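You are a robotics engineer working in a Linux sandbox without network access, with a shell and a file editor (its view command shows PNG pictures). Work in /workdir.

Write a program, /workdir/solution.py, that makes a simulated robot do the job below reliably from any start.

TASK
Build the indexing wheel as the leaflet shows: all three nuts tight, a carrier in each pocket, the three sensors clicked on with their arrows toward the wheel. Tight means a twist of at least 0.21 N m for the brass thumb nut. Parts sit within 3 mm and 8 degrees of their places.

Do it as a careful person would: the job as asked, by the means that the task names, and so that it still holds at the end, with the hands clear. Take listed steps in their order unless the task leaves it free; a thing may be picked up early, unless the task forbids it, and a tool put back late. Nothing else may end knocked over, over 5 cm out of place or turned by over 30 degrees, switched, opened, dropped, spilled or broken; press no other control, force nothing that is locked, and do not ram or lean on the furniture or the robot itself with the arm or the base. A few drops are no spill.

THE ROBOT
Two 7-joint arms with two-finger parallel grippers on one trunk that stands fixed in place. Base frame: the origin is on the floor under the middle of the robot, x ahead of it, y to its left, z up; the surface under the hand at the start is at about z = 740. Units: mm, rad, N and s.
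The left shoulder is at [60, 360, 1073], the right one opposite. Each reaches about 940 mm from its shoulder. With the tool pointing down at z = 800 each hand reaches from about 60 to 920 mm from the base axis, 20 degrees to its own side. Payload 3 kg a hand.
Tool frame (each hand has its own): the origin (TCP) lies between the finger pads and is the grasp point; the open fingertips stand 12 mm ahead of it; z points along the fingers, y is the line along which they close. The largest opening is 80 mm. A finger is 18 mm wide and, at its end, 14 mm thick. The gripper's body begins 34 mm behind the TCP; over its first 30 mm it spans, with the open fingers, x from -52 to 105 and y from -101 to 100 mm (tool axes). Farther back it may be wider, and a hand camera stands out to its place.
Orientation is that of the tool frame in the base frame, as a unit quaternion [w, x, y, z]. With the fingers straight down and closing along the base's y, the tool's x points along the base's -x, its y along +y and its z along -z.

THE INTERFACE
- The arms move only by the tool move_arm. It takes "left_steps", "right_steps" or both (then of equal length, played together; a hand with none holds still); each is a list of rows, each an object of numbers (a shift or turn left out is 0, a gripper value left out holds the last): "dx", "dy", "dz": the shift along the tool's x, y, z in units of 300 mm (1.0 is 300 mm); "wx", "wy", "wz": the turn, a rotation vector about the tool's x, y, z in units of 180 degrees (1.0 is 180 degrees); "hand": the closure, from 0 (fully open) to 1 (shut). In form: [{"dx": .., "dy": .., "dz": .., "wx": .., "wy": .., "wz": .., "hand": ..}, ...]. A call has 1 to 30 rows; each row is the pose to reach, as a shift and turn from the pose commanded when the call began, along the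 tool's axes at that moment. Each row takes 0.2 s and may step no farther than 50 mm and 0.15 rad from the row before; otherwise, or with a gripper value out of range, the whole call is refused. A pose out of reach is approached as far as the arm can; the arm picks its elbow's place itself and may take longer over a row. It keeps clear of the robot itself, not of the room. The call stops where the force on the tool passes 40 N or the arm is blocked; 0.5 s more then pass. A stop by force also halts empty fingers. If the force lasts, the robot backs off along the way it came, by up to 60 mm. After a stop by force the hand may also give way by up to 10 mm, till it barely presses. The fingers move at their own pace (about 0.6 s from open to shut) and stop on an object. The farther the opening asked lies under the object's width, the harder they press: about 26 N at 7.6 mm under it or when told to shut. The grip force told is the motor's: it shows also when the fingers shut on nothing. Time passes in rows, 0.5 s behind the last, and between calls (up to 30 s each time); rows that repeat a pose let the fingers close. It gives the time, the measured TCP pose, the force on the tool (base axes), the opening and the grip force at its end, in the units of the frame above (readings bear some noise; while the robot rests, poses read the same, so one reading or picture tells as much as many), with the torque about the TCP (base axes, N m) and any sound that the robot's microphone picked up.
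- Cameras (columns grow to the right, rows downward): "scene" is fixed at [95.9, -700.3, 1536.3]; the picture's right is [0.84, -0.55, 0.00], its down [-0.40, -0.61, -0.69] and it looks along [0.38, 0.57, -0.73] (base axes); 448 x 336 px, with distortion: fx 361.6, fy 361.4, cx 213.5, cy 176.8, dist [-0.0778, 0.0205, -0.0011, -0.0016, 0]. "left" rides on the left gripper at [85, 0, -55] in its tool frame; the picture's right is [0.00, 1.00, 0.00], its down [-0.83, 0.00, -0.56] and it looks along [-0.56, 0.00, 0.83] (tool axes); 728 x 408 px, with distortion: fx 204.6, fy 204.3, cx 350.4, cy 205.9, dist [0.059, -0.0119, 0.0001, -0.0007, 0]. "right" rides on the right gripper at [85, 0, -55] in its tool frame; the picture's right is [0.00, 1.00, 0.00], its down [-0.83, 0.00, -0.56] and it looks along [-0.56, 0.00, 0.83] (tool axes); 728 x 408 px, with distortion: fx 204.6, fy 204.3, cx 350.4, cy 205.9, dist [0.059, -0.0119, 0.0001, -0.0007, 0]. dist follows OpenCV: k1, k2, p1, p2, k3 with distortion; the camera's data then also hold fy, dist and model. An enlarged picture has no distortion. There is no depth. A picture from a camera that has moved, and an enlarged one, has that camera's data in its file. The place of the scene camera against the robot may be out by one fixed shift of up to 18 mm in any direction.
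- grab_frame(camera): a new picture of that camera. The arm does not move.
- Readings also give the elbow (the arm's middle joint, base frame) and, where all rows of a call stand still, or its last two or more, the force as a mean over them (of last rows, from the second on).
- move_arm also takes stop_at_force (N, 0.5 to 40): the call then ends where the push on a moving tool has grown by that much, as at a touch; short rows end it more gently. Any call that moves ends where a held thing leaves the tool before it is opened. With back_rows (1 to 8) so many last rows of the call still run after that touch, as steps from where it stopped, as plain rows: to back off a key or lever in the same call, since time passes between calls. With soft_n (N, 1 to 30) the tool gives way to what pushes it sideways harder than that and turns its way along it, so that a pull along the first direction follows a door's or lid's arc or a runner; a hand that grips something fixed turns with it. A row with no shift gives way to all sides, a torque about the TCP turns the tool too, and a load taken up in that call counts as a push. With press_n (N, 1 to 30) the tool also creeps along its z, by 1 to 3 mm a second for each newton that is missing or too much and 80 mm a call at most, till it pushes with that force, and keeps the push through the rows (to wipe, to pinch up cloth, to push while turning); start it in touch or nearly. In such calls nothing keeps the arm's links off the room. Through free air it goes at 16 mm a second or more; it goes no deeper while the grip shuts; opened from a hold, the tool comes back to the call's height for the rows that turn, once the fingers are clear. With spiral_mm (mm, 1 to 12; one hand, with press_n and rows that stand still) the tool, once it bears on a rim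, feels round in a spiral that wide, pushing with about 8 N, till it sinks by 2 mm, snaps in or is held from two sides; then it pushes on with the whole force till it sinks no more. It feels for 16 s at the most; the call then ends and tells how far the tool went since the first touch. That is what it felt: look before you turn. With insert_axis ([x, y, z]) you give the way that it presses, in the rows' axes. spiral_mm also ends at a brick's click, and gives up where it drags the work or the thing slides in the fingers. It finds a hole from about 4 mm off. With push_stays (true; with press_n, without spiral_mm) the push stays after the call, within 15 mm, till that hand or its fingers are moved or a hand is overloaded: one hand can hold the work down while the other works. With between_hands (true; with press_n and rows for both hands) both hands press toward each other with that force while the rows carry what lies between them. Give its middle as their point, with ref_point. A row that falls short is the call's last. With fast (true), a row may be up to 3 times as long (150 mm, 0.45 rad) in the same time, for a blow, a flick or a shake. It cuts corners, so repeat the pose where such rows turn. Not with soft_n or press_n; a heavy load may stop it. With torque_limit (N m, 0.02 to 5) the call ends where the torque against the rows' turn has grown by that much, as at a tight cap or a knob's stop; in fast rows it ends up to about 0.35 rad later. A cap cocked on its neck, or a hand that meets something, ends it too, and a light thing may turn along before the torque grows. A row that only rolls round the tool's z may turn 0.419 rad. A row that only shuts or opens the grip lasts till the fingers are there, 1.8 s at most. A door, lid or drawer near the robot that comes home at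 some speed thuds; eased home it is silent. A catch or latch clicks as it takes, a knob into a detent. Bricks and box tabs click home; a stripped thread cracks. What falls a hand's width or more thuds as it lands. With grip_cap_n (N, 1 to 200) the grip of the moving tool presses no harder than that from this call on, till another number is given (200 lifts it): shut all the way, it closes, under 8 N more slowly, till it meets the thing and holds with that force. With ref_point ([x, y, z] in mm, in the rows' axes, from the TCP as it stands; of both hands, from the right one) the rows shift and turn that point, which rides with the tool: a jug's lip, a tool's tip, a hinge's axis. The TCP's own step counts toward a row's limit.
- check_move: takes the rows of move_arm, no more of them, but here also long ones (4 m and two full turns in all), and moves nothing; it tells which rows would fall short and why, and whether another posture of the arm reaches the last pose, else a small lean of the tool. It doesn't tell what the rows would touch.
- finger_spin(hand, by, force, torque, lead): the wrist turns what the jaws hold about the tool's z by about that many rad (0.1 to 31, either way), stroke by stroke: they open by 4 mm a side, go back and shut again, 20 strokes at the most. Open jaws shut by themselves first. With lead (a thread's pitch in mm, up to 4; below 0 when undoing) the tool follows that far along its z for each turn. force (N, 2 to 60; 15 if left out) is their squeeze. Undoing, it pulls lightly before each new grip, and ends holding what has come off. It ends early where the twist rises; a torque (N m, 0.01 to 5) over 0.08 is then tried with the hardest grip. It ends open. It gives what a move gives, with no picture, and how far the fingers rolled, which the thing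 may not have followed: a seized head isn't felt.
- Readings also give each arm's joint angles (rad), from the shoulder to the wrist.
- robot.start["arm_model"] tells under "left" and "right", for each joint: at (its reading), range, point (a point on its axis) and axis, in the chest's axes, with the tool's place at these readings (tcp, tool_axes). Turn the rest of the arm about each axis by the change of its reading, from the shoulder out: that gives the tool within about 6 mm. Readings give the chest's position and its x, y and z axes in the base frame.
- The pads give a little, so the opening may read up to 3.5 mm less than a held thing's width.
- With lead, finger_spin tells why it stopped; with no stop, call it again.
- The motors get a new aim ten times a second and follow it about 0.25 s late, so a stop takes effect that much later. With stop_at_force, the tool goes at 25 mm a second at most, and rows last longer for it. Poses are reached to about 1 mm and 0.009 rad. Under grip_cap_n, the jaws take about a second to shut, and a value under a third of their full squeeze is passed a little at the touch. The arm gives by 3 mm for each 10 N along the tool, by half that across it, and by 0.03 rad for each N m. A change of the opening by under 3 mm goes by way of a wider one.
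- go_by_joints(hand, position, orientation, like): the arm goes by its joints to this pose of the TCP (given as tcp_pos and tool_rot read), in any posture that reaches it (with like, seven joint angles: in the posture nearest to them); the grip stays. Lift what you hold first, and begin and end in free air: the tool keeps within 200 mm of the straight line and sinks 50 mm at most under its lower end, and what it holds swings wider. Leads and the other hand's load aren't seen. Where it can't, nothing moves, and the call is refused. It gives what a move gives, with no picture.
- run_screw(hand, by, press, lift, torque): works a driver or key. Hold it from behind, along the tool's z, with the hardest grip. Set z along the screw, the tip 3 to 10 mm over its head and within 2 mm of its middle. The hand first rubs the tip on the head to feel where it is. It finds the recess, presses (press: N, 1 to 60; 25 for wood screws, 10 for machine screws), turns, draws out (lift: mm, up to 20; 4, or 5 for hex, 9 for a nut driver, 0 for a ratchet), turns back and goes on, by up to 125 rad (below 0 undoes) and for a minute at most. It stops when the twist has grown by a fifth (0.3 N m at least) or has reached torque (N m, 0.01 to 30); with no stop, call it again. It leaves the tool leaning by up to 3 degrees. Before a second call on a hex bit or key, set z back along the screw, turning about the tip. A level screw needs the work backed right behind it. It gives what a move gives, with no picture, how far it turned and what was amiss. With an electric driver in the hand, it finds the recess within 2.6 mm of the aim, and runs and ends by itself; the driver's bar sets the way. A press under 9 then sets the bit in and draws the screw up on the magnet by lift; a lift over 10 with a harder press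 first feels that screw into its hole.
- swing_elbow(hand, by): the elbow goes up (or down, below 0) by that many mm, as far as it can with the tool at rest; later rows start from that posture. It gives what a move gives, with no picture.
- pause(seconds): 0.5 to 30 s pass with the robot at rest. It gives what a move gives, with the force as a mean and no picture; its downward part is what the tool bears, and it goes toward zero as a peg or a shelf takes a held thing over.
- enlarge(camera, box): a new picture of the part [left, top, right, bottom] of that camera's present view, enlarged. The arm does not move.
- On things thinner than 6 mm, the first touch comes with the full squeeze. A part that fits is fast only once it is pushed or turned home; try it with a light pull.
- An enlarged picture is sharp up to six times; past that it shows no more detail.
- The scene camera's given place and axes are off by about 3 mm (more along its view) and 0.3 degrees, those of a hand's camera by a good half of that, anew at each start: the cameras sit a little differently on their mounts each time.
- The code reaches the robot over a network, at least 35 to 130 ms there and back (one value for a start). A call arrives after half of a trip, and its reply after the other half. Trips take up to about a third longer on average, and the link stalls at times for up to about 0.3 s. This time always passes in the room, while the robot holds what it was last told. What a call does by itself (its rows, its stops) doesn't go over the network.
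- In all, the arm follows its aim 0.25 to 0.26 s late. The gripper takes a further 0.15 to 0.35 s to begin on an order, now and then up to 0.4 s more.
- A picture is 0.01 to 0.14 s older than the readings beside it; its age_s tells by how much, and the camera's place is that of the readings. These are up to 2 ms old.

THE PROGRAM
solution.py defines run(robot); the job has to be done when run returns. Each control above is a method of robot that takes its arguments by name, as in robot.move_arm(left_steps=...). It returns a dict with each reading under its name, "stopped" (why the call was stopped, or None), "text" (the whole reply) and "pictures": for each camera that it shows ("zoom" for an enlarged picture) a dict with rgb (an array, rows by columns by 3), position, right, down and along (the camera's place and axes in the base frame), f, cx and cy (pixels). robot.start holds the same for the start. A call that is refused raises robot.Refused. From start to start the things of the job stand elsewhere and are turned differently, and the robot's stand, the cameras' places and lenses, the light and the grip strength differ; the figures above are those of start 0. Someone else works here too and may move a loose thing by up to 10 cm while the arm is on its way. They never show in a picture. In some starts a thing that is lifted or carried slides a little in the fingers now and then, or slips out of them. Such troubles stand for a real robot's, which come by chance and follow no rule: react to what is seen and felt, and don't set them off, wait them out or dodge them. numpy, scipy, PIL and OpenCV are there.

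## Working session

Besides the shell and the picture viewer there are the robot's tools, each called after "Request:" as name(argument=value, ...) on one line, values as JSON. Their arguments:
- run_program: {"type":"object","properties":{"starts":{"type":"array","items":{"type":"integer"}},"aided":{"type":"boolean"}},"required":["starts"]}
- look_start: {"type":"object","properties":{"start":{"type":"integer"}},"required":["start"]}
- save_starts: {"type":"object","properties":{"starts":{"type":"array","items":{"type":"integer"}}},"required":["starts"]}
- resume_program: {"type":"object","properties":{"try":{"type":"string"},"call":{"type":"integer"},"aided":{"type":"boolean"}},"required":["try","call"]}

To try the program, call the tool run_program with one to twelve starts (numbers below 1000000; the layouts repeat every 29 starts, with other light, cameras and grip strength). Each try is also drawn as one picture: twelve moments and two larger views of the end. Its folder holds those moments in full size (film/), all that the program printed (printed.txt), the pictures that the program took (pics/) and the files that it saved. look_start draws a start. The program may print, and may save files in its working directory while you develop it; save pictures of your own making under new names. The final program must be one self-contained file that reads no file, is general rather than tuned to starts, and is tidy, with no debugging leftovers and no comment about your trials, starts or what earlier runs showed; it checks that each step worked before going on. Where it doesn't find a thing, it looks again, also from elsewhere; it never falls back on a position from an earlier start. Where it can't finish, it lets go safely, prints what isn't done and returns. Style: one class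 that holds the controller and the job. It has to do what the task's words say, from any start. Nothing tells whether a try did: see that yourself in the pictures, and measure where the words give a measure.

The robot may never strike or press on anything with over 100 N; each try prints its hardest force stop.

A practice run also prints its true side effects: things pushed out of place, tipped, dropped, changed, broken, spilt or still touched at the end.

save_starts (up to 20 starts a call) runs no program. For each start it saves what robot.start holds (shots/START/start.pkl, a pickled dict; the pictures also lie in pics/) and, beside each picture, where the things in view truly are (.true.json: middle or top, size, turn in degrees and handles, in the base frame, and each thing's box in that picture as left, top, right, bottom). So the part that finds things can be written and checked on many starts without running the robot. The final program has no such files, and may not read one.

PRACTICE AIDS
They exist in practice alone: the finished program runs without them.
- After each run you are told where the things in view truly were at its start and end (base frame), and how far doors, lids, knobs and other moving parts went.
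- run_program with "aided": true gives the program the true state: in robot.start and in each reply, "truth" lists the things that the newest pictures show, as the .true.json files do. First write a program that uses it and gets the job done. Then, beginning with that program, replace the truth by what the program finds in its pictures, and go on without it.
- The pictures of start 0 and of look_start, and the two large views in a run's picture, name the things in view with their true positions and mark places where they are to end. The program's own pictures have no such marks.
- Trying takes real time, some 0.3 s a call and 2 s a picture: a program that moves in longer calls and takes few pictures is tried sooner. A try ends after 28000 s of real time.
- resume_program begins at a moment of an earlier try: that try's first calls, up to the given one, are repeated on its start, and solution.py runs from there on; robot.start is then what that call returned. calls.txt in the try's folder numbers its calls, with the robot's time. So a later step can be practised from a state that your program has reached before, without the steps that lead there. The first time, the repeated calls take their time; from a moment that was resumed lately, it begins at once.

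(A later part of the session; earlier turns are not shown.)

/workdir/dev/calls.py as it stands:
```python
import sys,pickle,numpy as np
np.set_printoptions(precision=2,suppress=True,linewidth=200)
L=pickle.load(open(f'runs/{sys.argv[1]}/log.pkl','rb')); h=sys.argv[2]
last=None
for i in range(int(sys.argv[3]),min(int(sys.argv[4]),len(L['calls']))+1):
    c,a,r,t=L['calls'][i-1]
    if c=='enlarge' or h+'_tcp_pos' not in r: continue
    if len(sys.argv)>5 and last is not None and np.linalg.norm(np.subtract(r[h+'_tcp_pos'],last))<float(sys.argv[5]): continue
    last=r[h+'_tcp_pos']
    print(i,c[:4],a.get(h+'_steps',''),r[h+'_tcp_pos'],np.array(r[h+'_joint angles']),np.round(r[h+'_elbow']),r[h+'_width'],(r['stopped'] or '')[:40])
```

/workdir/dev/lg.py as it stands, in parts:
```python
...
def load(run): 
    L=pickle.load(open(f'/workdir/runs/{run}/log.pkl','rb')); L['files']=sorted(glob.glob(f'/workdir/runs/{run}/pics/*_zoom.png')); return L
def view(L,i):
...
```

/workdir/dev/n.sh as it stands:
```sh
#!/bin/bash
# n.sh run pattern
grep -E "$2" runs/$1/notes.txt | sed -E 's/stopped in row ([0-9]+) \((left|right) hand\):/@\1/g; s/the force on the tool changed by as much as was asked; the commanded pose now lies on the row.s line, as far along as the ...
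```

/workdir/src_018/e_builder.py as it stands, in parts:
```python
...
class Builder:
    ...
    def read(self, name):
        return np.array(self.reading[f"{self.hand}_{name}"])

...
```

```bash
cd /workdir
dev/n.sh 018_start8 . | sed -n '/c163 /,/c200 /p'; echo; dev/n.sh 018_start11 . | sed -n '/c162 /,/c193 /p'; python3 - <<'E'
import glob,re,numpy as np
np.set_printoptions(precision=2,suppress=True,linewidth=200)
def nums(l): return [float(x) for x in re.findall(r'-?\d+\.?\d*(?:e[-+]\d+)?',' '.join(l.split()[5:]))]
T=[(d[14:],l) for d in sorted(glob.glob('runs/018*')) for l in open(d+'/notes.txt').read().split('\n') if len(l.split())>4]
for key in ('replate','inspect'):
  print(key)
  for k in range(20):
    v=np.array([nums(l) for d,l in T if l.split()[4]==key and l.split()[3]==f'#{k}'])
    print(k,len(v),'sd',v[:,:3].std(0),'max',abs(v[:,:3]).max(0),'share min/med',v[:,3].min(),np.median(v[:,3]).round(2), 'moved>.8',(v[:,-1]>.8).sum() if key=='replate' else '')
E
```

```text
c162 v37 #1 pick spacer left [344.75 59.65] [0.16 0.4 ] 0.95
c164 v37 #1 grip 16.20 17.92 [ 0.49 1.36 -1.9 ]
c166 v38 #1 hold [ 0.11 0.01 -5.22] [ -2.11 478.47 -0.13] 1.00
c169 v39 #1 replate [0.72 0.04] -1.20 0.69 0.81
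c172 v40 #1 hold [0.12 0.03 2.67] [-2.38 19.4 0. ] 0.58
c172 v40 #1 TROUBLE the spacer sits askew in the fingers [454.9 -45.8 842.4]
c174 v40 #1 settle 0.51 [ 0.66 0.5 -0.1 ] [0.49 0.5 0.09] 247.60
c187 v41 #1 stock 19 [('spacer', [495.0, 236.0]), ('spacer', [450.0, 278.0]), ('ring', [385.0, 317.0]), ('wheel', [522.0, 362.0]), ('wheel', [594.0, 210.0]), ('rail', [400.0, 218.0]), ('spac
c187 v41 #1 plan spacer left 7.12 -1.83 3.14
c193 v42 #1 pick spacer left [495.5 236.25] [1.23 0.19] 0.97
replate
0 13 sd [0.12 0.16 1.05] max [0.36 0.34 2.52] share min/med 0.9 0.95 moved>.8 0
1 15 sd [1.4  0.3  1.58] max [3.95 0.74 3.13] share min/med 0.5 0.82 moved>.8 3
2 13 sd [0.25 0.24 1.99] max [0.45 0.48 4.51] share min/med 0.74 0.86 moved>.8 0
3 18 sd [0.27 0.17 1.68] max [0.81 0.38 3.83] share min/med 0.77 0.85 moved>.8 1
4 14 sd [2.13 0.3  1.56] max [4.18 0.48 3.15] share min/med 0.55 0.9 moved>.8 5
5 15 sd [1.14 0.35 1.93] max [4.35 0.82 4.43] share min/med 0.44 0.81 moved>.8 4
6 11 sd [0.29 0.32 2.3 ] max [0.77 0.83 4.  ] share min/med 0.77 0.8 moved>.8 2
7 12 sd [0.22 0.39 2.07] max [0.52 0.64 6.18] share min/med 0.69 0.78 moved>.8 1
8 11 sd [0.47 0.41 3.44] max [1.74 1.28 7.31] share min/med 0.79 0.84 moved>.8 4
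9 11 sd [0.36 0.22 3.31] max [0.71 0.46 5.5 ] share min/med 0.74 0.82 moved>.8 2
10 11 sd [0.32 0.23 2.25] max [0.67 0.88 4.86] share min/med 0.64 0.74 moved>.8 5
11 12 sd [0.26 0.37 1.54] max [0.54 0.64 5.04] share min/med 0.76 0.84 moved>.8 1
12 12 sd [0.24 0.59 2.51] max [0.54 1.03 7.11] share min/med 0.73 0.8 moved>.8 5
13 15 sd [0.3  0.28 2.28] max [0.54 1.17 3.16] share min/med 0.64 0.68 moved>.8 2
14 12 sd [0.21 0.35 1.58] max [0.65 0.84 3.36] share min/med 0.79 0.83 moved>.8 3
15 13 sd [0.22 0.29 1.43] max [0.47 0.8  3.74] share min/med 0.8 0.83 moved>.8 1
16 12 sd [0.45 0.26 2.5 ] max [1.06 0.71 5.17] share min/med 0.64 0.7 moved>.8 3
17 11 sd [0.36 0.37 2.39] max [0.9  0.9  5.93] share min/med 0.65 0.73 moved>.8 3
18 11 sd [0.34 0.32 2.32] max [0.83 0.53 5.58] share min/med 0.64 0.72 moved>.8 1
19 11 sd [0.37 0.32 1.88] max [0.67 0.71 4.27] share min/med 0.64 0.7 moved>.8 1
inspect
0 12 sd [0.4  0.54 0.  ] max [0.79 0.91 0.  ] share min/med 0.67 0.73 moved>.8 
1 13 sd [0.93 0.43 0.  ] max [2.51 0.89 0.  ] share min/med 0.35 0.76 moved>.8 
2 12 sd [0.31 0.52 0.  ] max [0.68 0.77 0.  ] share min/med 0.73 0.78 moved>.8 
3 12 sd [0.49 0.48 0.  ] max [0.77 1.02 0.  ] share min/med 0.7 0.74 moved>.8 
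4 12 sd [0.45 0.3  0.  ] max [0.88 0.8  0.01] share min/med 0.86 0.9 moved>.8 
5 11 sd [0.44 0.34 0.  ] max [0.89 1.02 0.01] share min/med 0.78 0.88 moved>.8 
6 11 sd [0.41 0.4  0.07] max [0.88 1.1  0.22] share min/med 0.71 0.95 moved>.8 
7 11 sd [0.64 0.55 0.12] max [1.5  1.73 0.24] share min/med 0.73 0.95 moved>.8 
8 11 sd [0.33 0.39 0.  ] max [0.69 0.88 0.  ] share min/med 0.78 0.81 moved>.8 
9 11 sd [0.34 0.26 0.  ] max [0.61 0.49 0.  ] share min/med 0.8 0.83 moved>.8 
10 11 sd [0.33 0.34 0.01] max [0.65 1.01 0.02] share min/med 0.86 0.91 moved>.8 
11 11 sd [0.55 0.46 0.  ] max [1.17 1.06 0.  ] share min/med 0.83 0.87 moved>.8 
12 11 sd [0.19 0.28 0.14] max [0.57 0.76 0.25] share min/med 0.81 0.9 moved>.8 
13 11 sd [0.46 0.52 0.  ] max [0.8  1.13 0.  ] share min/med 0.68 0.78 moved>.8 
14 11 sd [0.64 0.4  0.  ] max [1.09 1.15 0.  ] share min/med 0.57 0.76 moved>.8 
15 11 sd [0.78 0.64 0.  ] max [2.49 1.33 0.  ] share min/med 0.7 0.75 moved>.8 
16 11 sd [0.71 0.72 0.  ] max [1.06 2.1  0.  ] share min/med 0.68 0.78 moved>.8 
17 11 sd [0.7  0.39 0.01] max [1.38 0.99 0.03] share min/med 0.84 0.95 moved>.8 
18 11 sd [0.69 0.34 0.  ] max [1.32 0.7  0.01] share min/med 0.9 1.0 moved>.8 
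19 11 sd [0.61 0.36 0.  ] max [1.44 0.68 0.01] share min/med 0.72 0.82 moved>.8 
```

```bash
cd /workdir && for r in runs/018_*; do grep -h -E " snug " $r/notes.txt | sed -E 's/^c[0-9]+ v[0-9]+ t[0-9]+//; s/ +/ /g' | sed "s/^/${r:14}/"; done | cut -c1-120; for r in 018_start2 018_start11; do dev/n.sh $r '#1[789] (press|pull|lower|SPIRAL|miss)' 110; done
```

```text
11 #6 snug 0.41 [0.41 0.55]
11 #7 snug 0.40 [0.4 0.4]
11 #12 snug 0.28 [0.18 0.21 0.19 0.27 0.27 0.22 0.27 0.18 0.16 0.28 0.32 0.27]
12 #6 snug 0.38 [0.36 0.38 0.43]
12 #7 snug 0.44 [0.44 0.45]
12 #12 snug 0.32 [0.17 0.2 0.22 0.2 0.16 0.2 0.17 0.19 0.26 0.32 0.24 0.34]
13 #6 snug 0.28 [ 0.26 0.17 0.13 0.07 0.06 0.05 -0.04 -0.02 -0.19 0.02 0.28 0.29]
13 #7 snug 0.32 [0.32 0.32 0.36 0.32 0.21 0.18 0.26 0.22 0.18 0.16 0.12 0.05]
13 #12 snug 0.32 [0.15 0.19 0.2 0.2 0.27 0.22 0.22 0.24 0.21 0.32 0.37 0.31]
2 #6 snug 0.45 [0.26 0.45 0.49]
2 #7 snug 0.39 [0.03 0.03 0.06 0.05 0.13 0.17 0.23 0.27 0.3 0.39 0.4 ]
2 #12 snug 0.23 [0.1 0.18 0.21 0.2 0.23 0.2 0.23 0.22 0.2 0.23 0.27 0.18]
2 #12 snug 0.40 [0.24 0.29 0.3 0.33 0.33 0.36 0.4 0.47]
20 #6 snug 0.37 [0.34 0.37 0.42]
20 #7 snug 0.37 [0.37 0.4 ]
20 #12 snug 0.33 [0.24 0.2 0.17 0.19 0.17 0.26 0.24 0.26 0.25 0.34 0.33 0.33]
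26 #6 snug 0.38 [0.3 0.38 0.47]
26 #7 snug 0.45 [0.36 0.47 0.45]
26 #12 snug 0.25 [0.12 0.11 0.22 0.14 0.21 0.14 0.21 0.17 0.23 0.19 0.25 0.26]
26 #12 snug 0.37 [0.3 0.39 0.37]
3 #6 snug 0.35 [ 0. -0.06 0.1 0.08 0.06 0.1 0.18 0.2 0.23 0.32 0.35 0.46]
3 #7 snug 0.43 [-0.08 0.06 0.12 0.09 0.12 0.15 0.22 0.17 0.25 0.29 0.43 0.59]
3 #12 snug 0.22 [0.14 0.2 0.22 0.21 0.2 0.23 0.11 0.22 0.18 0.05 0.02 0. ]
3 #12 snug 0.38 [0.32 0.31 0.36 0.38 0.48]
6 #6 snug 0.45 [0.46 0.34 0.45]
6 #7 snug 0.50 [0.31 0.33 0.5 0.51]
6 #12 snug 0.22 [0.08 0.12 0.17 0.21 0.18 0.19 0.22 0.18 0.18 0.21 0.23 0.22]
6 #12 snug 0.40 [0.29 0.35 0.26 0.29 0.4 0.36 0.4 ]
7 #6 snug 0.38 [0.33 0.38 0.47]
7 #7 snug 0.39 [0.04 0.05 0.12 0.1 0.13 0.08 0.21 0.27 0.36 0.39 0.44]
7 #12 snug 0.26 [0.15 0.13 0.16 0.24 0.18 0.21 0.31 0.21 0.25 0.24 0.26 0.33]
7 #12 snug 0.40 [0.27 0.4 0.43]
8 #6 snug 0.46 [0.32 0.46 0.54]
8 #7 snug 0.61 [0.36 0.45 0.36 0.36 0.61 0.72]
8 #12 snug 0.34 [0.16 0.1 0.17 0.21 0.24 0.21 0.23 0.23 0.26 0.23 0.34 0.35]
9 #6 snug 0.37 [0.3 0.37 0.5 ]
9 #7 snug 0.39 [0.33 0.39 0.45]
9 #12 snug 0.30 [0.17 0.21 0.25 0.16 0.19 0.27 0.21 0.22 0.23 0.28 0.32 0.3 ]
c841 v148 #17 lower [0.46 0.66 0.29] [-3.1 3.2 4.6] None
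c843 v149 #17 miss [0.44 0.62 0.17] [8. 1.11]
c844 v149 #17 press [0.46 0.66 1.09] [-1. 1.9 0.7] @6 TOUCH
c845 v149 #17 pull [0. 0. 0.] [-1.4 3.9 0.5] @2 TOUCH
c865 v154 #18 lower [ 0.35 -0.41 7.12] [-0.6 2. 1.1] @7 TOUCH
c866 v154 #18 SPIRAL [-0.55 0.19 -0.38] [-1. 0.2 0.3] the right tool went since the first touch: [-0.4, 0.4, -
c869 v155 #18 miss [-0.86 0.21 -0.33] [8.34 0.3 ]
c870 v155 #18 press [-0.55 0.19 -1. ] [ 0. 0.9 -0.4] @7 TOUCH
c871 v155 #18 pull [0. 0. 0.] [-0.2 0.3 0.6] @3 TOUCH
c902 v162 #19 lower [ 0.32 -0.14 0.74] [ 0.5 0. -0.4] @1 TOUCH
c904 v163 #19 miss [-0.18 0.25 0.54] [ 9.17 -3.54]
c905 v163 #19 press [0. 0. 0.] [-1. -0.1 2. ] @8 TOUCH
c906 v163 #19 pull [0. 0. 0.] [-0.4 1.3 1.3] @2 TOUCH
c1109 v202 #17 lower [-0.74 -0.07 0.38] [ 1.5 0.7 -1.3] @2 TOUCH
c1111 v203 #17 miss [-1.02 -0.13 0.41] [7.61 1.59]
c1112 v203 #17 press [0.1 0. 0. ] [-0.2 -0.3 0.6] @6 TOUCH
c1113 v203 #17 pull [0. 0. 0.] [ 0.5 0.4 -0.6] @3 TOUCH
c1134 v208 #18 lower [0.67 0.33 7.99] [-2.9 -0.6 0.5] @6 TOUCH
c1135 v208 #18 SPIRAL [-0.73 -0.07 0.29] [-1. -0.2 0.1] the right tool went since the first touch: [-1.4, -0.5
c1138 v209 #18 miss [-0.57 -0.15 0.32] [-6.36 2.64]
c1139 v209 #18 press [-0.73 -0.07 -1. ] [0.4 0.1 0.3] @8 TOUCH
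c1140 v209 #18 pull [0. 0. 0.] [ 0.6 -0.5 1. ] @3 TOUCH
c1171 v216 #19 lower [-0.6 -0.49 1.3 ] [-0.1 1.3 1.8] None
c1172 v216 #19 SPIRAL [-0.4 0.31 0.4 ] [1.7 0. 0.6] the left tool went since the first touch: [0.2, 0.7, -0.8]
c1175 v217 #19 miss [-0.16 -0.06 0.56] [ 9.12 -7.88]
c1176 v217 #19 press [-0.4 0.31 -1. ] [-0.7 0. -0.7] @9 TOUCH
c1177 v217 #19 pull [0. 0. 0.] [-0.7 0.1 -1.2] @4 TOUCH
```

```bash
cd /workdir && dev/n.sh 018_start8 '#3 ' 150 | head -12; for r in runs/018_*; do grep -h " replate " $r/notes.txt | awk -v r=${r:14} '$NF>1.5{print r,$0}'; done; python3 - <<'E'
import glob,re,numpy as np
np.set_printoptions(precision=2,suppress=True,linewidth=200)
def nums(l): return [float(x) for x in re.findall(r'-?\d+\.?\d*(?:e[-+]\d+)?',' '.join(l.split()[5:]))]
T=[(d[14:],l) for d in sorted(glob.glob('runs/018*')) for l in open(d+'/notes.txt').read().split('\n') if len(l.split())>4]
for i,(d,l) in enumerate(T):
    if l.split()[4]=='hold':
        v=np.array(nums(l))
        if abs(v[:3]).max()>1.8 or abs(v[3:6]).max()>70 or v[6]<.62: print(d,T[i-1][1].split()[4],re.sub(' +',' ',l))
E
python3 dev/lg.py 3 0.6 018_start11 37 38 40 018_start8 43 44 46
```

```text
c157 v42 #3 plan spacer left 11.18 0.00 -0.79
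c160 v43 #3 pick spacer left [655.57 -70.27] [0.07 0.45] 0.98
c162 v43 #3 grip 16.60 17.92 [ 0.17 -0.59 -1.8 ]
c164 v44 #3 hold [-1.34 -0.1 -2.44] [ 1.74 504.15 -0. ] 1.00
c167 v45 #3 replate [0.12 0.38] 0.57 0.81 0.44
c170 v46 #3 hold [0.41 0.06 0.66] [ 4.13 3.14 -0. ] 0.38
c170 v46 #3 TROUBLE the spacer sits askew in the fingers [450.7 89.4 849. ]
c172 v46 #3 settle 0.51 [ 1.92 0.68 -1.07] [ 1.83 0.57 -1.01] 142.50
c173 v46 #3 settle 0.51 [ 1.83 0.57 -1.01] [ 1.77 0.52 -0.98] 148.90
c174 v46 #3 settle 0.51 [ 1.77 0.52 -0.98] [ 1.66 0.45 -0.94] 176.90
c176 v46 #3 settle 0.22 [ 0.99 0.2 -0.93] [ 0.91 0.18 -0.79] 306.50
c177 v46 #3 settle 0.22 [ 0.91 0.18 -0.79] [ 0.73 0.15 -0.53] 314.70
11 c362 v82 t595 #4 replate [-4.18 -0.08] 3.15 0.63 4.40
11 c373 v85 t607 #4 replate [ 4.05 -0.28] -2.77 0.91 4.26
13 c207 v54 t294 #4 replate [3.97 0.12] 2.08 0.55 4.11
13 c218 v57 t306 #4 replate [-3.54  0.32] -1.42 0.90 3.66
2 c115 v31 t172 #1 replate [3.95 0.28] 0.52 0.50 3.99
2 c131 v35 t197 #1 replate [-3.61 -0.11] -0.99 0.93 3.68
2 c263 v69 t406 #5 replate [1.07 0.55] -4.43 0.82 1.56
3 c771 v129 t1083 #16 replate [-1.06 -0.71] 3.90 0.73 1.59
6 c285 v71 t439 #5 replate [4.35 0.01] -0.44 0.44 4.38
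8 c512 v86 t745 #8 replate [-1.74  1.28] 1.38 0.84 2.27
10 grip c167 v44 t277 #1 hold [ 0.58 -0.03 0.41] [ 1.48 7.62 -0. ] 0.56
11 grip c166 v38 t285 #1 hold [ 0.11 0.01 -5.22] [ -2.11 478.47 -0.13] 1.00
11 replate c172 v40 t291 #1 hold [0.12 0.03 2.67] [-2.38 19.4 0. ] 0.58
12 lower c703 v119 t990 #14 hold [ 0.24 0.12 -0.09] [-3.6 4.82 0. ] 0.54
13 lower c748 v126 t1038 #14 hold [-0.18 0.03 0.11] [-1.87 0.58 -0. ] 0.56
2 SPIRAL c124 v33 t190 #1 hold [-0.87 0.1 -0.43] [ -6.85 -89.14 0. ] 0.77
2 grip c176 v46 t270 #3 hold [-0.15 0.03 -0.16] [0.72 2.72 0. ] 0.02
2 replate c266 v70 t408 #5 hold [0.25 0.02 2.1 ] [ -2.98 -5.87 -13.32] 0.99
2 lower c749 v125 t1087 #13 hold [ 1.85 -0.02 -0.62] [ 0.22 19.88 0.01] 0.87
2 lower c771 v131 t1115 #14 hold [-0.51 -0.06 0.27] [-0.89 -0.72 0. ] 0.54
20 grip c156 v42 t221 #3 hold [-0.64 0.93 -0.55] [17.63 8.38 0. ] 0.18
20 lower c694 v124 t951 #14 hold [ 0.07 0.05 -0.09] [-0.73 0.11 0. ] 0.57
26 grip c153 v42 t233 #3 hold [-0.36 0.06 -0.65] [0.93 4.02 0. ] 0.02
26 lower c739 v123 t1095 #14 hold [ 0.28 0.01 -0.03] [-0.23 6.16 0. ] 0.55
3 grip c446 v74 t632 #8 hold [-0.09 0.15 -0.08] [ 0.14 -3.06 -0. ] 0.57
3 SPIRAL c731 v119 t1024 #14 hold [-0.04 0.28 -0.24] [-8.15 2.87 0. ] 0.59
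6 replate c191 v50 t265 #4 hold [-0.02 0. 3.17] [-2.55 0.46 1.41] 0.96
6 replate c288 v72 t442 #5 hold [ 0.08 -0. 2.64] [ 0.66 -0.54 -0.38] 0.95
6 replate c406 v84 t612 #7 hold [ 2.03 -0.15 -0.71] [13.44 35.97 32.66] 0.85
7 SPIRAL c646 v105 t893 #13 hold [ 2.11 0.11 -0.11] [-2.48 59.33 -0. ] 0.77
7 lower c714 v123 t983 #16 hold [ 0.01 0.08 -0.03] [-2.09 -2.09 0. ] 0.56
8 grip c164 v44 t248 #3 hold [-1.34 -0.1 -2.44] [ 1.74 504.15 -0. ] 1.00
8 replate c170 v46 t255 #3 hold [0.41 0.06 0.66] [ 4.13 3.14 -0. ] 0.38
8 SPIRAL c587 v102 t843 #10 hold [0.11 0.01 2.51] [ 2.62 0.38 -53.19] 0.91
8 lower c841 v147 t1197 #16 hold [ 0.05 -0.01 0.02] [ 0.01 -1.26 -0. ] 0.59
9 lower c736 v125 t1062 #14 hold [-0. 0.03 0.03] [-0.96 1.75 -0. ] 0.56
```

View /workdir/v/a.png

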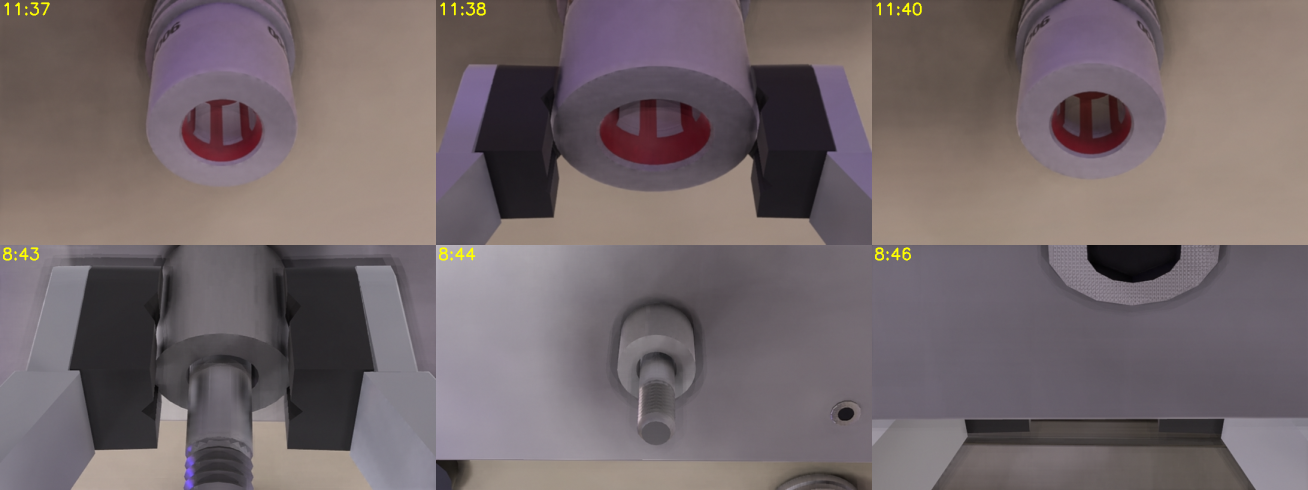

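```bash
cd /workdir && for r in 018_start8 018_start11 018_start7; do ls runs/$r/pics | grep -c zoom.png; ls runs/$r/pics | grep zoom.png | tr '\n' ' ' | sed 's/_zoom.png//g'; echo; python3 -c "
import pickle;L=pickle.load(open('runs/$r/log.pkl','rb'));print(len(L['views']),[v['call'] for v in L['views']][:50])"; done; ls runs/018_start8/pics | head -30; cat runs/018_start8/pics/$(ls runs/018_start8/pics | grep zoom.json | head -1); df -h . | tail -1
```

```text
171
006 010 013 017 021 024 028 033 036 040 043 047 053 056 060 064 067 071 076 079 083 086 090 098 1000 1007 103 106 110 117 121 125 131 136 140 144 147 154 158 163 167 171 174 179 184 187 191 195 198 223 230 239 245 254 262 266 269 272 278 282 285 289 294 297 302 306 314 318 322 325 331 335 342 346 350 353 357 438 444 449 452 455 460 463 467 545 553 557 560 563 568 572 578 582 586 589 594 598 605 613 620 624 627 630 637 641 648 653 657 660 665 669 674 678 681 684 689 772 775 780 783 787 790 793 800 804 807 814 818 821 826 829 833 836 840 845 849 852 857 860 864 867 870 875 879 883 887 890 893 898 902 906 911 916 920 923 927 934 941 946 951 957 961 965 968 973 980 985 989 992 995 
171 [5, 8, 11, 14, 17, 20, 23, 27, 30, 33, 36, 39, 44, 47, 50, 53, 56, 59, 63, 66, 69, 72, 75, 82, 86, 89, 92, 98, 102, 105, 110, 114, 118, 121, 124, 130, 134, 138, 142, 145, 148, 153, 157, 160, 164, 167, 170, 193, 199, 207]
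219
006 010 013 017 021 024 028 033 036 040 043 047 053 056 060 064 067 071 076 079 083 086 090 097 1000 1003 1006 1011 1014 1019 1022 1027 1031 1034 1040 1043 1048 1051 1055 1065 1068 1072 1075 1078 107 1086 1090 1093 1097 1100 1103 1108 1112 1115 1120 1123 1130 1133 1137 113 1140 1143 1151 1155 1158 1162 1166 1169 1174 1181 1184 1188 118 1192 1195 1201 1209 1212 1217 121 1222 1226 1229 1232 1239 1246 124 130 135 144 149 152 169 176 186 191 195 198 202 218 225 229 232 236 241 245 252 260 267 274 277 281 284 288 293 296 301 305 309 313 316 319 324 327 333 343 347 352 357 362 365 368 373 376 383 387 390 394 397 401 405 408 412 416 419 424 428 435 439 443 459 465 469 472 476 481 484 489 492 497 501 504 510 514 520 526 530 533 536 542 616 621 625 628 631 635 708 714 719 722 725 731 735 742 750 757 765 770 774 782 785 790 793 796 803 807 815 824 831 839 845 849 852 855 860 864 871 876 879 882 887 891 894 898 901 904 908 991 996 
219 [5, 8, 11, 14, 17, 20, 23, 27, 30, 33, 36, 39, 44, 47, 50, 53, 56, 59, 63, 66, 69, 72, 75, 81, 89, 94, 98, 101, 104, 109, 113, 121, 125, 128, 143, 149, 158, 162, 166, 169, 172, 187, 193, 197, 200, 203, 208, 212, 218, 226]
143
006 010 013 017 021 024 028 033 036 040 043 047 053 056 060 063 067 071 076 080 083 087 090 104 109 112 116 121 126 132 136 140 143 149 153 156 161 164 167 173 177 181 185 188 192 197 202 212 216 219 223 228 232 238 242 245 249 254 258 261 266 269 272 276 354 359 363 366 370 374 458 465 470 473 476 481 485 491 495 499 502 507 511 517 521 524 527 533 537 543 547 550 553 559 563 569 573 576 579 583 675 680 685 688 691 698 702 705 709 712 715 723 727 730 734 737 740 745 749 752 756 760 763 768 772 776 780 784 787 792 800 803 807 810 813 818 825 828 832 836 840 845 852 
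143 [5, 8, 11, 14, 17, 20, 23, 27, 30, 33, 36, 39, 44, 47, 50, 53, 56, 59, 63, 66, 69, 72, 75, 87, 91, 94, 97, 102, 106, 111, 115, 118, 121, 126, 130, 133, 137, 140, 143, 148, 152, 155, 159, 162, 165, 170, 174, 183, 187, 190]
000_left.json
000_left.png
000_right.json
000_right.png
000_scene.json
000_scene.png
006_zoom.json
006_zoom.png
010_zoom.json
010_zoom.png
013_zoom.json
013_zoom.png
017_zoom.json
017_zoom.png
021_zoom.json
021_zoom.png
024_zoom.json
024_zoom.png
028_zoom.json
028_zoom.png
033_zoom.json
033_zoom.png
036_zoom.json
036_zoom.png
040_zoom.json
040_zoom.png
043_zoom.json
043_zoom.png
047_zoom.json
047_zoom.png
{"position": [355.4, -0.3, 1128.2], "right": [0.0048, 1.0, -0.0012], "down": [0.9013, -0.0039, 0.4331], "along": [0.4331, -0.0033, -0.9013], "f": 212.8, "cx": 345.7, "cy": 206.5, "age_s": 0.023}/dev/vda        252G  2.9G   79G   4% /
```

```bash
cd /workdir && sed -i "s#L\['files'\]=sorted(glob.glob(f'/workdir/runs/{run}/pics/\*_zoom.png'))#L['files']=sorted(glob.glob(f'/workdir/runs/{run}/pics/*_zoom.png'),key=lambda f:int(os.path.basename(f).split('_')[0]))#" dev/lg.py && python3 dev/lg.py 3 0.6 018_start11 37 38 40 018_start8 43 44 46 018_start2 46 018_start20 42 018_start26 42 018_start11 82 018_start13 54 018_start2 31
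```

```text
(no output)
```

View /workdir/v/a.png

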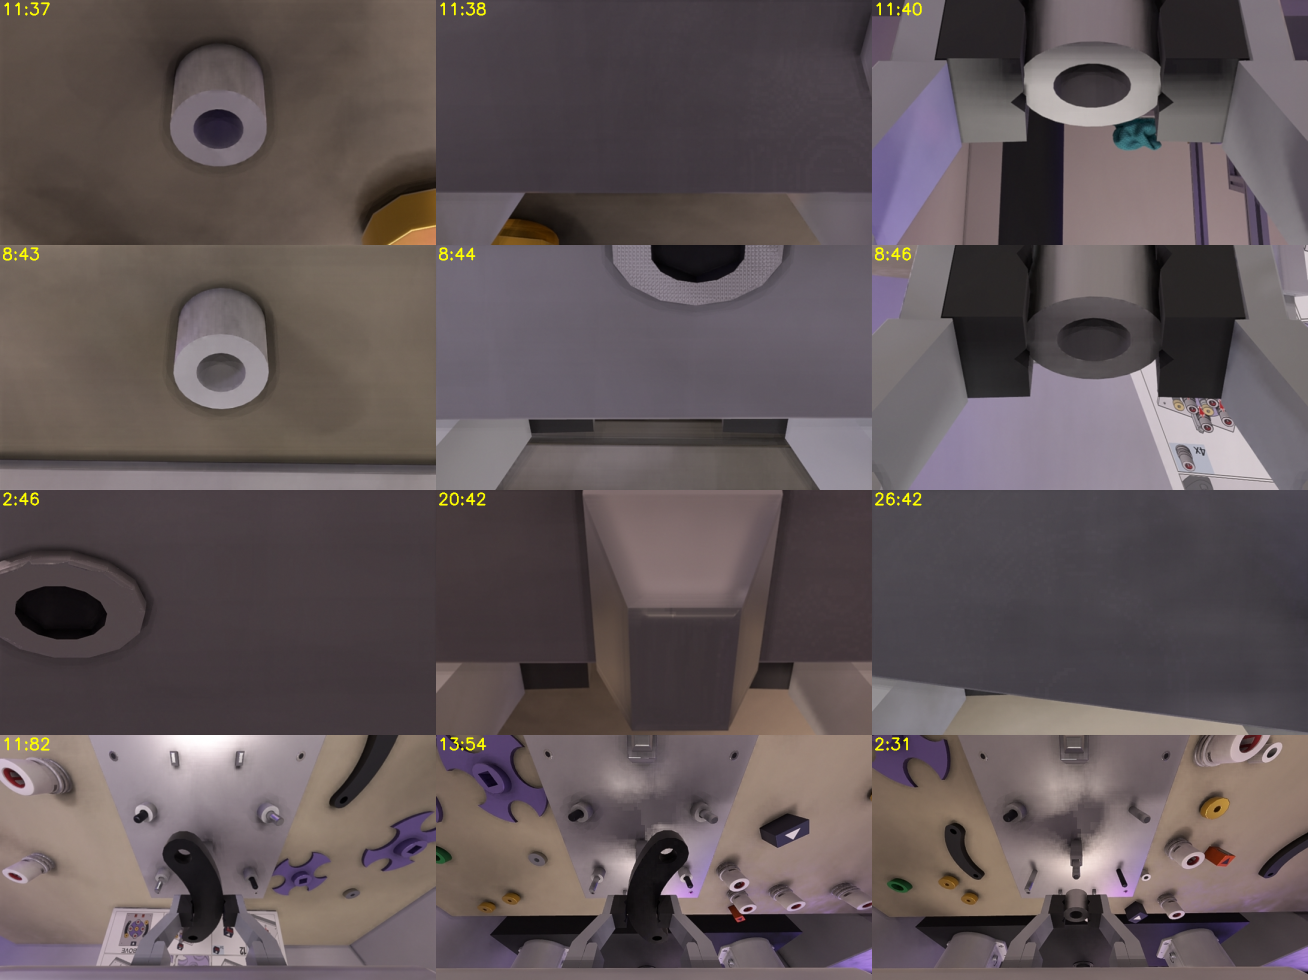

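```bash
cd /workdir && dev/n.sh 018_start6 '#15 ' 260 | head -12; dev/n.sh 018_start9 '#17 ' 260 | head -12; python3 dev/calls.py 018_start6 right 758 770;  python3 dev/calls.py 018_start9 right 798 808; cat runs/018_start6/printed.txt | tail -3;  python3 dev/lg.py 3 0.6 018_start6 132 134 135 018_start9 141 143 144
```

```text
c758 v131 #15 plan carrier right 13.30 1.05 1.84
c761 v132 #15 pick carrier right [ 732.67 -326.48] [ 0.11 -0.24] 0.76
c763 v132 #15 grip 31.70 31.80 [-0.18 0.12 0.1 ]
c765 v133 #15 hold [-0.31 -0.09 -0.03] [-1.58 2.9 -0. ] 0.79
c766 v133 #15 REMARK @9 the held thing left the tool heard: thud | @9 the held thing left the tool
c766 v133 #15 TROUBLE the carrier slipped out of the fingers [ 614.3 -274.7 921.3]
c770 v134 #15 stock 5 [('carrier', [713.0, -358.0]), ('sensor', [475.0, -116.0]), ('carrier', [325.0, -309.0]), ('scanner', [409.0, -211.0]), ('sensor', [272.0, -94.0])]
c770 v134 #15 plan carrier right 13.21 1.05 1.84
c773 v135 #15 pick carrier right [ 712.98 -358.31] [-0.33 -0.22] 0.81
c775 v135 #15 grip 32.00 31.80 [ 1.25 0.43 -0.2 ]
c777 v136 #15 hold [-0.19 0.11 0.33] [-6.44 5.75 -0. ] 0.83
c780 v137 #15 replate [-0.22 0.21] -1.84 0.88 0.46
c795 v140 #17 plan sensor right 6.76 -0.36 3.14
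c800 v141 #17 pick sensor right [ 485.95 -223.32] [ 0.56 -0.09] 0.92
c802 v141 #17 grip 17.40 17.80 [1. 0.51 1.3 ]
c804 v142 #17 hold [-1.72 0.27 0.52] [ 0.32 -2.6 5.74] 0.87
c805 v142 #17 REMARK @19 the held thing left the tool heard: thud | @19 the held thing left the tool
c805 v142 #17 TROUBLE the sensor slipped out of the fingers [ 492.6 -100. 902.3]
c809 v143 #17 stock 3 [('sensor', [490.0, -135.0]), ('scanner', [556.0, -153.0]), ('sensor', [650.0, -200.0])]
c809 v143 #17 plan sensor right 6.72 0.10 -0.00
c812 v144 #17 pick sensor right [ 650.04 -199.84] [1.07 0.59] 1.00
c813 v144 #17 TROUBLE something keeps the fingers from the sensor [ 653. -197. 767.8]
c817 v145 #17 stock 3 [('scanner', [556.0, -152.0]), ('sensor', [651.0, -200.0]), ('sensor', [490.0, -135.0])]
c817 v145 #17 plan sensor right 8.64 0.90 3.14
759 move 14 [733.7, -326.0, 840.5] [-0.18  0.69  0.26  1.7  -0.23  0.78 -0.86] [ 324. -386. 1264.] 43.6 
760 paus  [733.3, -325.9, 840.6] [-0.18  0.69  0.26  1.7  -0.23  0.78 -0.86] [ 324. -386. 1264.] 43.6 
762 move 14 [732.6, -326.6, 786.6] [-0.18  0.8   0.26  1.68 -0.28  0.7  -0.84] [ 342. -387. 1234.] 43.6 
763 move 1 [732.6, -326.6, 786.3] [-0.18  0.8   0.26  1.68 -0.28  0.7  -0.84] [ 342. -387. 1234.] 31.7 
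764 paus  [732.6, -326.6, 786.3] [-0.18  0.8   0.26  1.68 -0.28  0.7  -0.84] [ 342. -387. 1234.] 31.7 
766 move 16 [614.3, -274.7, 921.3] [-0.24  0.26  0.39  2.18 -0.15  0.72 -0.91] [ 219. -365. 1360.] 0.1 stopped in row 9 (right hand): the held 
767 move 1 [615.0, -277.2, 920.1] [-0.24  0.26  0.39  2.17 -0.15  0.72 -0.91] [ 218. -366. 1361.] 0.1 
768 move 11 [673.2, -301.0, 1030.5] [-0.09  0.44  0.22  1.54 -0.06  1.48  0.14] [ 268. -360. 1324.] 79.7 
769 paus  [673.2, -301.2, 1030.5] [-0.09  0.44  0.22  1.54 -0.06  1.48  0.13] [ 268. -360. 1324.] 79.7 
798 move 11 [485.2, -223.4, 822.6] [ 0.1   0.23  0.18  2.57 -0.12  0.35  0.75] [ 210. -326. 1359.] 30.0 
799 paus  [485.5, -223.9, 822.6] [ 0.1   0.23  0.18  2.57 -0.12  0.35  0.75] [ 210. -328. 1364.] 30.0 
801 move 14 [487.5, -222.9, 769.3] [ 0.15  0.4   0.12  2.52 -0.19  0.23  0.8 ] [ 254. -322. 1336.] 30.0 
802 move 1 [487.4, -222.7, 769.3] [ 0.15  0.4   0.12  2.52 -0.19  0.23  0.8 ] [ 254. -322. 1336.] 17.4 
803 paus  [487.4, -222.7, 769.3] [ 0.15  0.4   0.12  2.52 -0.19  0.23  0.8 ] [ 254. -322. 1336.] 17.4 
805 move 22 [492.6, -100.0, 902.3] [ 0.14  0.15  0.4   2.38 -0.11  0.63 -0.79] [ 179. -313. 1373.] 0.1 stopped in row 19 (right hand): the held
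806 move 1 [492.6, -100.2, 902.6] [ 0.14  0.15  0.4   2.38 -0.11  0.63 -0.79] [ 179. -313. 1373.] 0.1 
807 move 13 [490.9, -161.8, 1029.9] [ 0.1  -0.02  0.28  2.16  0.12  1.28  0.34] [ 131. -328. 1392.] 79.6 
808 paus  [490.9, -161.7, 1029.8] [ 0.1  -0.02  0.28  2.16  0.12  1.28  0.34] [ 131. -328. 1392.] 79.6 
fitted 20 sim 1310 real 2045 ['#5RELAY', '#5TROUBLE', '#5RELAY', '#5TROUBLE', '#5RELAY', '#5TROUBLE', '#5RELAY', '#5TROUBLE', '#5RELAY', '#5TROUBLE', '#5RELAY', '#5TROUBLE', '#5RELAY', '#5TROUBLE', '#5RELAY', '#5TROUBLE', '#6SPIRAL', '#9SPIRAL', '#12RELAY', '#13SPIRAL']
```

View /workdir/v/a.png

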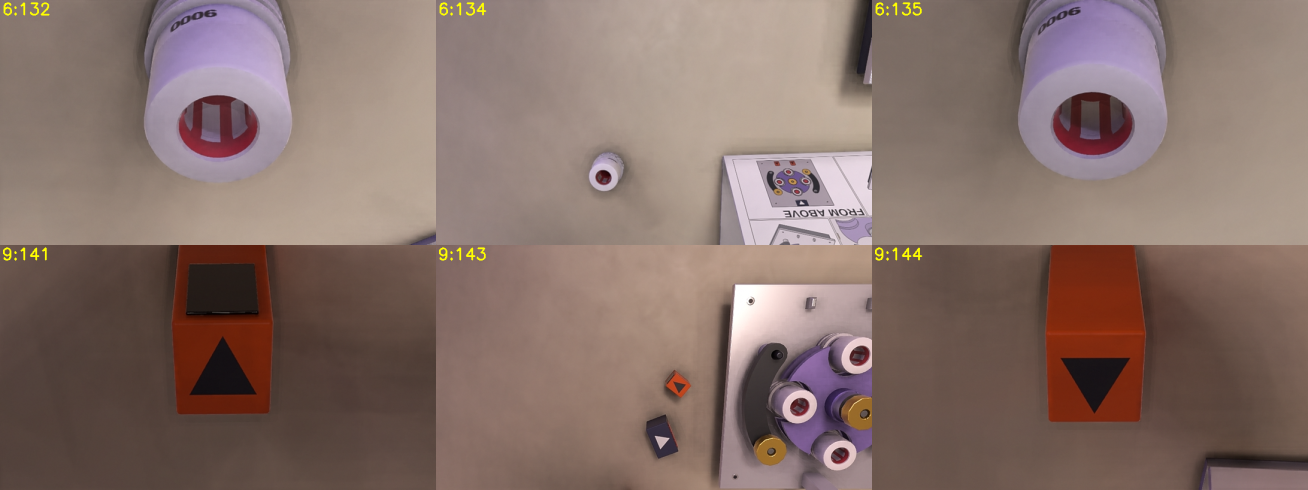

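```bash
cd /workdir && python3 dev/calls.py 018_start8 left 146 196 | grep -v paus; python3 - <<'E'
import pickle,glob,numpy as np
for d in sorted(glob.glob('runs/018*')):
    L=pickle.load(open(d+'/log.pkl','rb'))
    R=[r for c,a,r,t in L['calls'] if 'left_elbow' in r]
    print(d[14:],*[f"{h} q1 {min(r[h+'_joint angles'][0] for r in R):.2f} {max(r[h+'_joint angles'][0] for r in R):.2f} ey {min(r[h+'_elbow'][1] for r in R):.0f} {max(r[h+'_elbow'][1] for r in R):.0f} q6 {min(r[h+'_joint angles'][5] for r in R):.2f} q7 {min(r[h+'_joint angles'][6] for r in R):.2f} {max(r[h+'_joint angles'][6] for r in R):.2f}" for h in ('left','right')])
E
```

```text
146 move 3 [547.0, -47.2, 854.2] [ 0.54  0.55  0.17  1.89 -0.13  0.71 -0.79] [ 252.  228. 1299.] 16.7 
149 move 3 [546.6, -46.9, 843.2] [ 0.54  0.57  0.16  1.89 -0.13  0.69 -0.79] [ 259.  226. 1295.] 16.7 
150 move 7 [546.8, -45.7, 834.1] [ 0.54  0.59  0.16  1.89 -0.13  0.68 -0.79] [ 260.  222. 1289.] 16.7 
151 move 10 [546.5, -45.8, 801.2] [ 0.55  0.66  0.15  1.87 -0.15  0.62 -0.78] [ 272.  216. 1271.] 16.7 
154 move 1 [546.0, -45.7, 800.3] [ 0.55  0.66  0.15  1.87 -0.15  0.62 -0.78] [ 272.  216. 1271.] 23.7 
155 move 5 [547.2, -46.4, 891.5] [ 0.52  0.49  0.19  1.89 -0.12  0.78 -0.8 ] [ 245.  240. 1316.] 23.7 
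158 move 16 [655.7, -68.6, 809.4] [ 0.68  0.91 -0.08  1.36  0.08  0.88  0.58] [ 296.  176. 1201.] 29.9 
161 move 14 [655.8, -70.4, 752.7] [ 0.7   1.03 -0.1   1.3   0.11  0.82  0.57] [ 302.  165. 1166.] 29.9 
162 move 1 [655.8, -70.3, 752.6] [ 0.7   1.03 -0.1   1.3   0.11  0.82  0.57] [ 302.  165. 1166.] 16.6 
165 move 13 [499.9, 19.7, 885.5] [ 0.38  0.29  0.25  2.5  -0.1  -0.13 -0.08] [ 206.  280. 1354.] 16.5 
168 move 4 [450.2, 89.0, 850.4] [ 0.19  0.28  0.35  2.73 -0.12 -0.34 -0.17] [ 212.  300. 1356.] 16.5 
171 move 8 [501.1, 20.3, 885.5] [ 1.92  0.68 -1.07  2.37  0.9   0.2   0.17] [  50.  118. 1293.] 16.5 
172 go_b  [500.7, 20.3, 885.8] [ 1.83  0.57 -1.01  2.41  0.55  0.12  0.43] [  76.  142. 1313.] 16.5 
173 go_b  [500.4, 19.8, 885.5] [ 1.77  0.52 -0.98  2.43  0.29  0.09  0.64] [  90.  149. 1326.] 16.5 
174 go_b  [500.7, 20.2, 885.1] [ 1.66  0.45 -0.94  2.44 -0.14  0.09  0.96] [ 111.  177. 1336.] 16.5 
175 move 7 [533.0, 297.3, 886.7] [ 0.99  0.2  -0.93  2.73 -0.46 -0.24  0.58] [ 175.  302. 1371.] 16.5 
176 go_b  [533.4, 297.2, 886.5] [ 0.91  0.18 -0.79  2.75 -0.18 -0.23  0.35] [ 176.  306. 1375.] 16.5 
177 go_b  [533.6, 297.2, 886.3] [ 0.73  0.15 -0.53  2.75  0.16 -0.23  0.06] [ 178.  315. 1374.] 16.5 
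178 go_b  [533.8, 297.2, 886.0] [ 0.5   0.15 -0.24  2.73  0.46 -0.24 -0.2 ] [ 181.  316. 1372.] 16.5 
179 move 3 [533.6, 385.2, 885.5] [-0.11  0.13  0.01  2.76 -0.17 -0.25  0.07] [ 182.  371. 1376.] 16.5 
180 go_b  [534.9, 385.1, 885.2] [-0.11  0.13  0.01  2.76 -0.17 -0.25  0.07] [ 183.  375. 1374.] 16.5 
181 go_b  [534.8, 385.1, 885.2] [-0.11  0.13  0.01  2.76 -0.17 -0.25  0.07] [ 183.  375. 1374.] 16.5 
182 go_b  [534.8, 385.1, 885.2] [-0.11  0.13  0.01  2.76 -0.17 -0.25  0.07] [ 183.  375. 1374.] 16.5 
183 move 3 [532.8, 386.0, 788.1] [-0.05  0.49 -0.04  2.67 -0.1  -0.53  0.01] [ 282.  376. 1311.] 16.5 
184 move 14 [537.2, 383.3, 755.7] [-0.12  0.61  0.06  2.61 -0.01 -0.57 -0.08] [ 309.  388. 1285.] 16.5 stopped in row 14 (left hand): the force
185 move 1 [537.2, 383.3, 755.7] [-0.12  0.61  0.06  2.61 -0.01 -0.57 -0.08] [ 309.  388. 1285.] 28.4 
186 move 7 [536.8, 384.5, 891.0] [-0.21  0.11  0.13  2.75 -0.09 -0.21  0.01] [ 175.  371. 1378.] 28.4 
187 move 9 [502.2, 18.8, 1031.7] [ 0.73  0.21 -0.14  1.86  0.2   1.33  0.52] [ 179.  268. 1363.] 79.8 
188 go_b  [502.2, 18.7, 1031.4] [0.52 0.21 0.09 1.86 0.15 1.32 0.56] [ 183.  280. 1366.] 79.8 
189 move 7 [540.9, 302.2, 1030.1] [ 0.24  0.03 -0.14  2.1   0.04  1.31  0.09] [ 151.  349. 1385.] 79.8 
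190 move 2 [539.0, 329.8, 1029.7] [ 0.21  0.02 -0.16  2.11  0.02  1.32  0.05] [ 149.  356. 1386.] 79.8 
191 move 1 [539.7, 329.4, 1030.6] [ 0.22  0.02 -0.16  2.11  0.02  1.32  0.05] [ 149.  356. 1386.] 79.8 
194 move 8 [499.0, 19.5, 884.5] [ 0.51  0.3   0.15  2.2  -0.08  0.64 -0.07] [ 205.  263. 1349.] 30.4 
195 move 7 [540.6, 296.4, 888.4] [ 0.14  0.13 -0.01  2.45 -0.01  0.56 -0.65] [ 182.  342. 1375.] 30.4 
196 move 3 [541.1, 390.1, 885.7] [ 0.03  0.13 -0.09  2.46  0.02  0.55 -0.86] [ 183.  364. 1375.] 30.4 
10 left q1 -0.01 0.70 ey 154 362 q6 0.08 q7 -3.03 1.24 right q1 -0.15 0.61 ey -363 -198 q6 -0.06 q7 -2.01 1.21
11 left q1 -0.04 0.87 ey 114 379 q6 -0.07 q7 -3.02 1.81 right q1 -1.84 0.97 ey -455 -76 q6 0.02 q7 -2.81 1.11
12 left q1 -0.13 0.88 ey 161 395 q6 -0.01 q7 -2.50 2.07 right q1 -0.19 0.77 ey -385 -175 q6 0.05 q7 -2.51 0.82
13 left q1 -0.07 0.80 ey 144 381 q6 -0.07 q7 -2.55 1.09 right q1 -0.66 0.87 ey -414 -98 q6 0.04 q7 -2.15 1.33
2 left q1 -0.13 1.44 ey 155 391 q6 -0.11 q7 -2.42 2.07 right q1 -0.27 0.81 ey -389 -125 q6 -0.01 q7 -2.53 1.17
20 left q1 -0.24 0.87 ey 168 400 q6 -0.10 q7 -2.64 0.83 right q1 -0.75 0.73 ey -397 -203 q6 -0.31 q7 -2.30 1.80
26 left q1 -0.56 0.98 ey 136 419 q6 -0.11 q7 -3.64 2.07 right q1 -2.56 0.63 ey -459 -205 q6 -0.12 q7 -2.05 0.90
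3 left q1 -0.08 0.87 ey 126 405 q6 -0.08 q7 -2.26 1.24 right q1 -0.10 0.85 ey -375 -214 q6 -0.10 q7 -2.42 0.76
6 left q1 -0.07 0.99 ey 106 382 q6 -0.10 q7 -2.41 2.07 right q1 -0.32 0.91 ey -399 -103 q6 0.03 q7 -3.01 1.02
7 left q1 -0.17 1.00 ey 72 392 q6 -0.04 q7 -2.60 0.90 right q1 -0.23 0.95 ey -393 -79 q6 -0.02 q7 -2.33 0.92
8 left q1 -0.21 1.92 ey 97 388 q6 -0.57 q7 -2.63 1.72 right q1 -0.24 0.88 ey -380 -210 q6 -0.02 q7 -2.02 0.93
9 left q1 -0.16 1.13 ey 114 415 q6 -0.07 q7 -2.35 2.08 right q1 -0.27 0.82 ey -407 -122 q6 0.02 q7 -2.73 1.05
```

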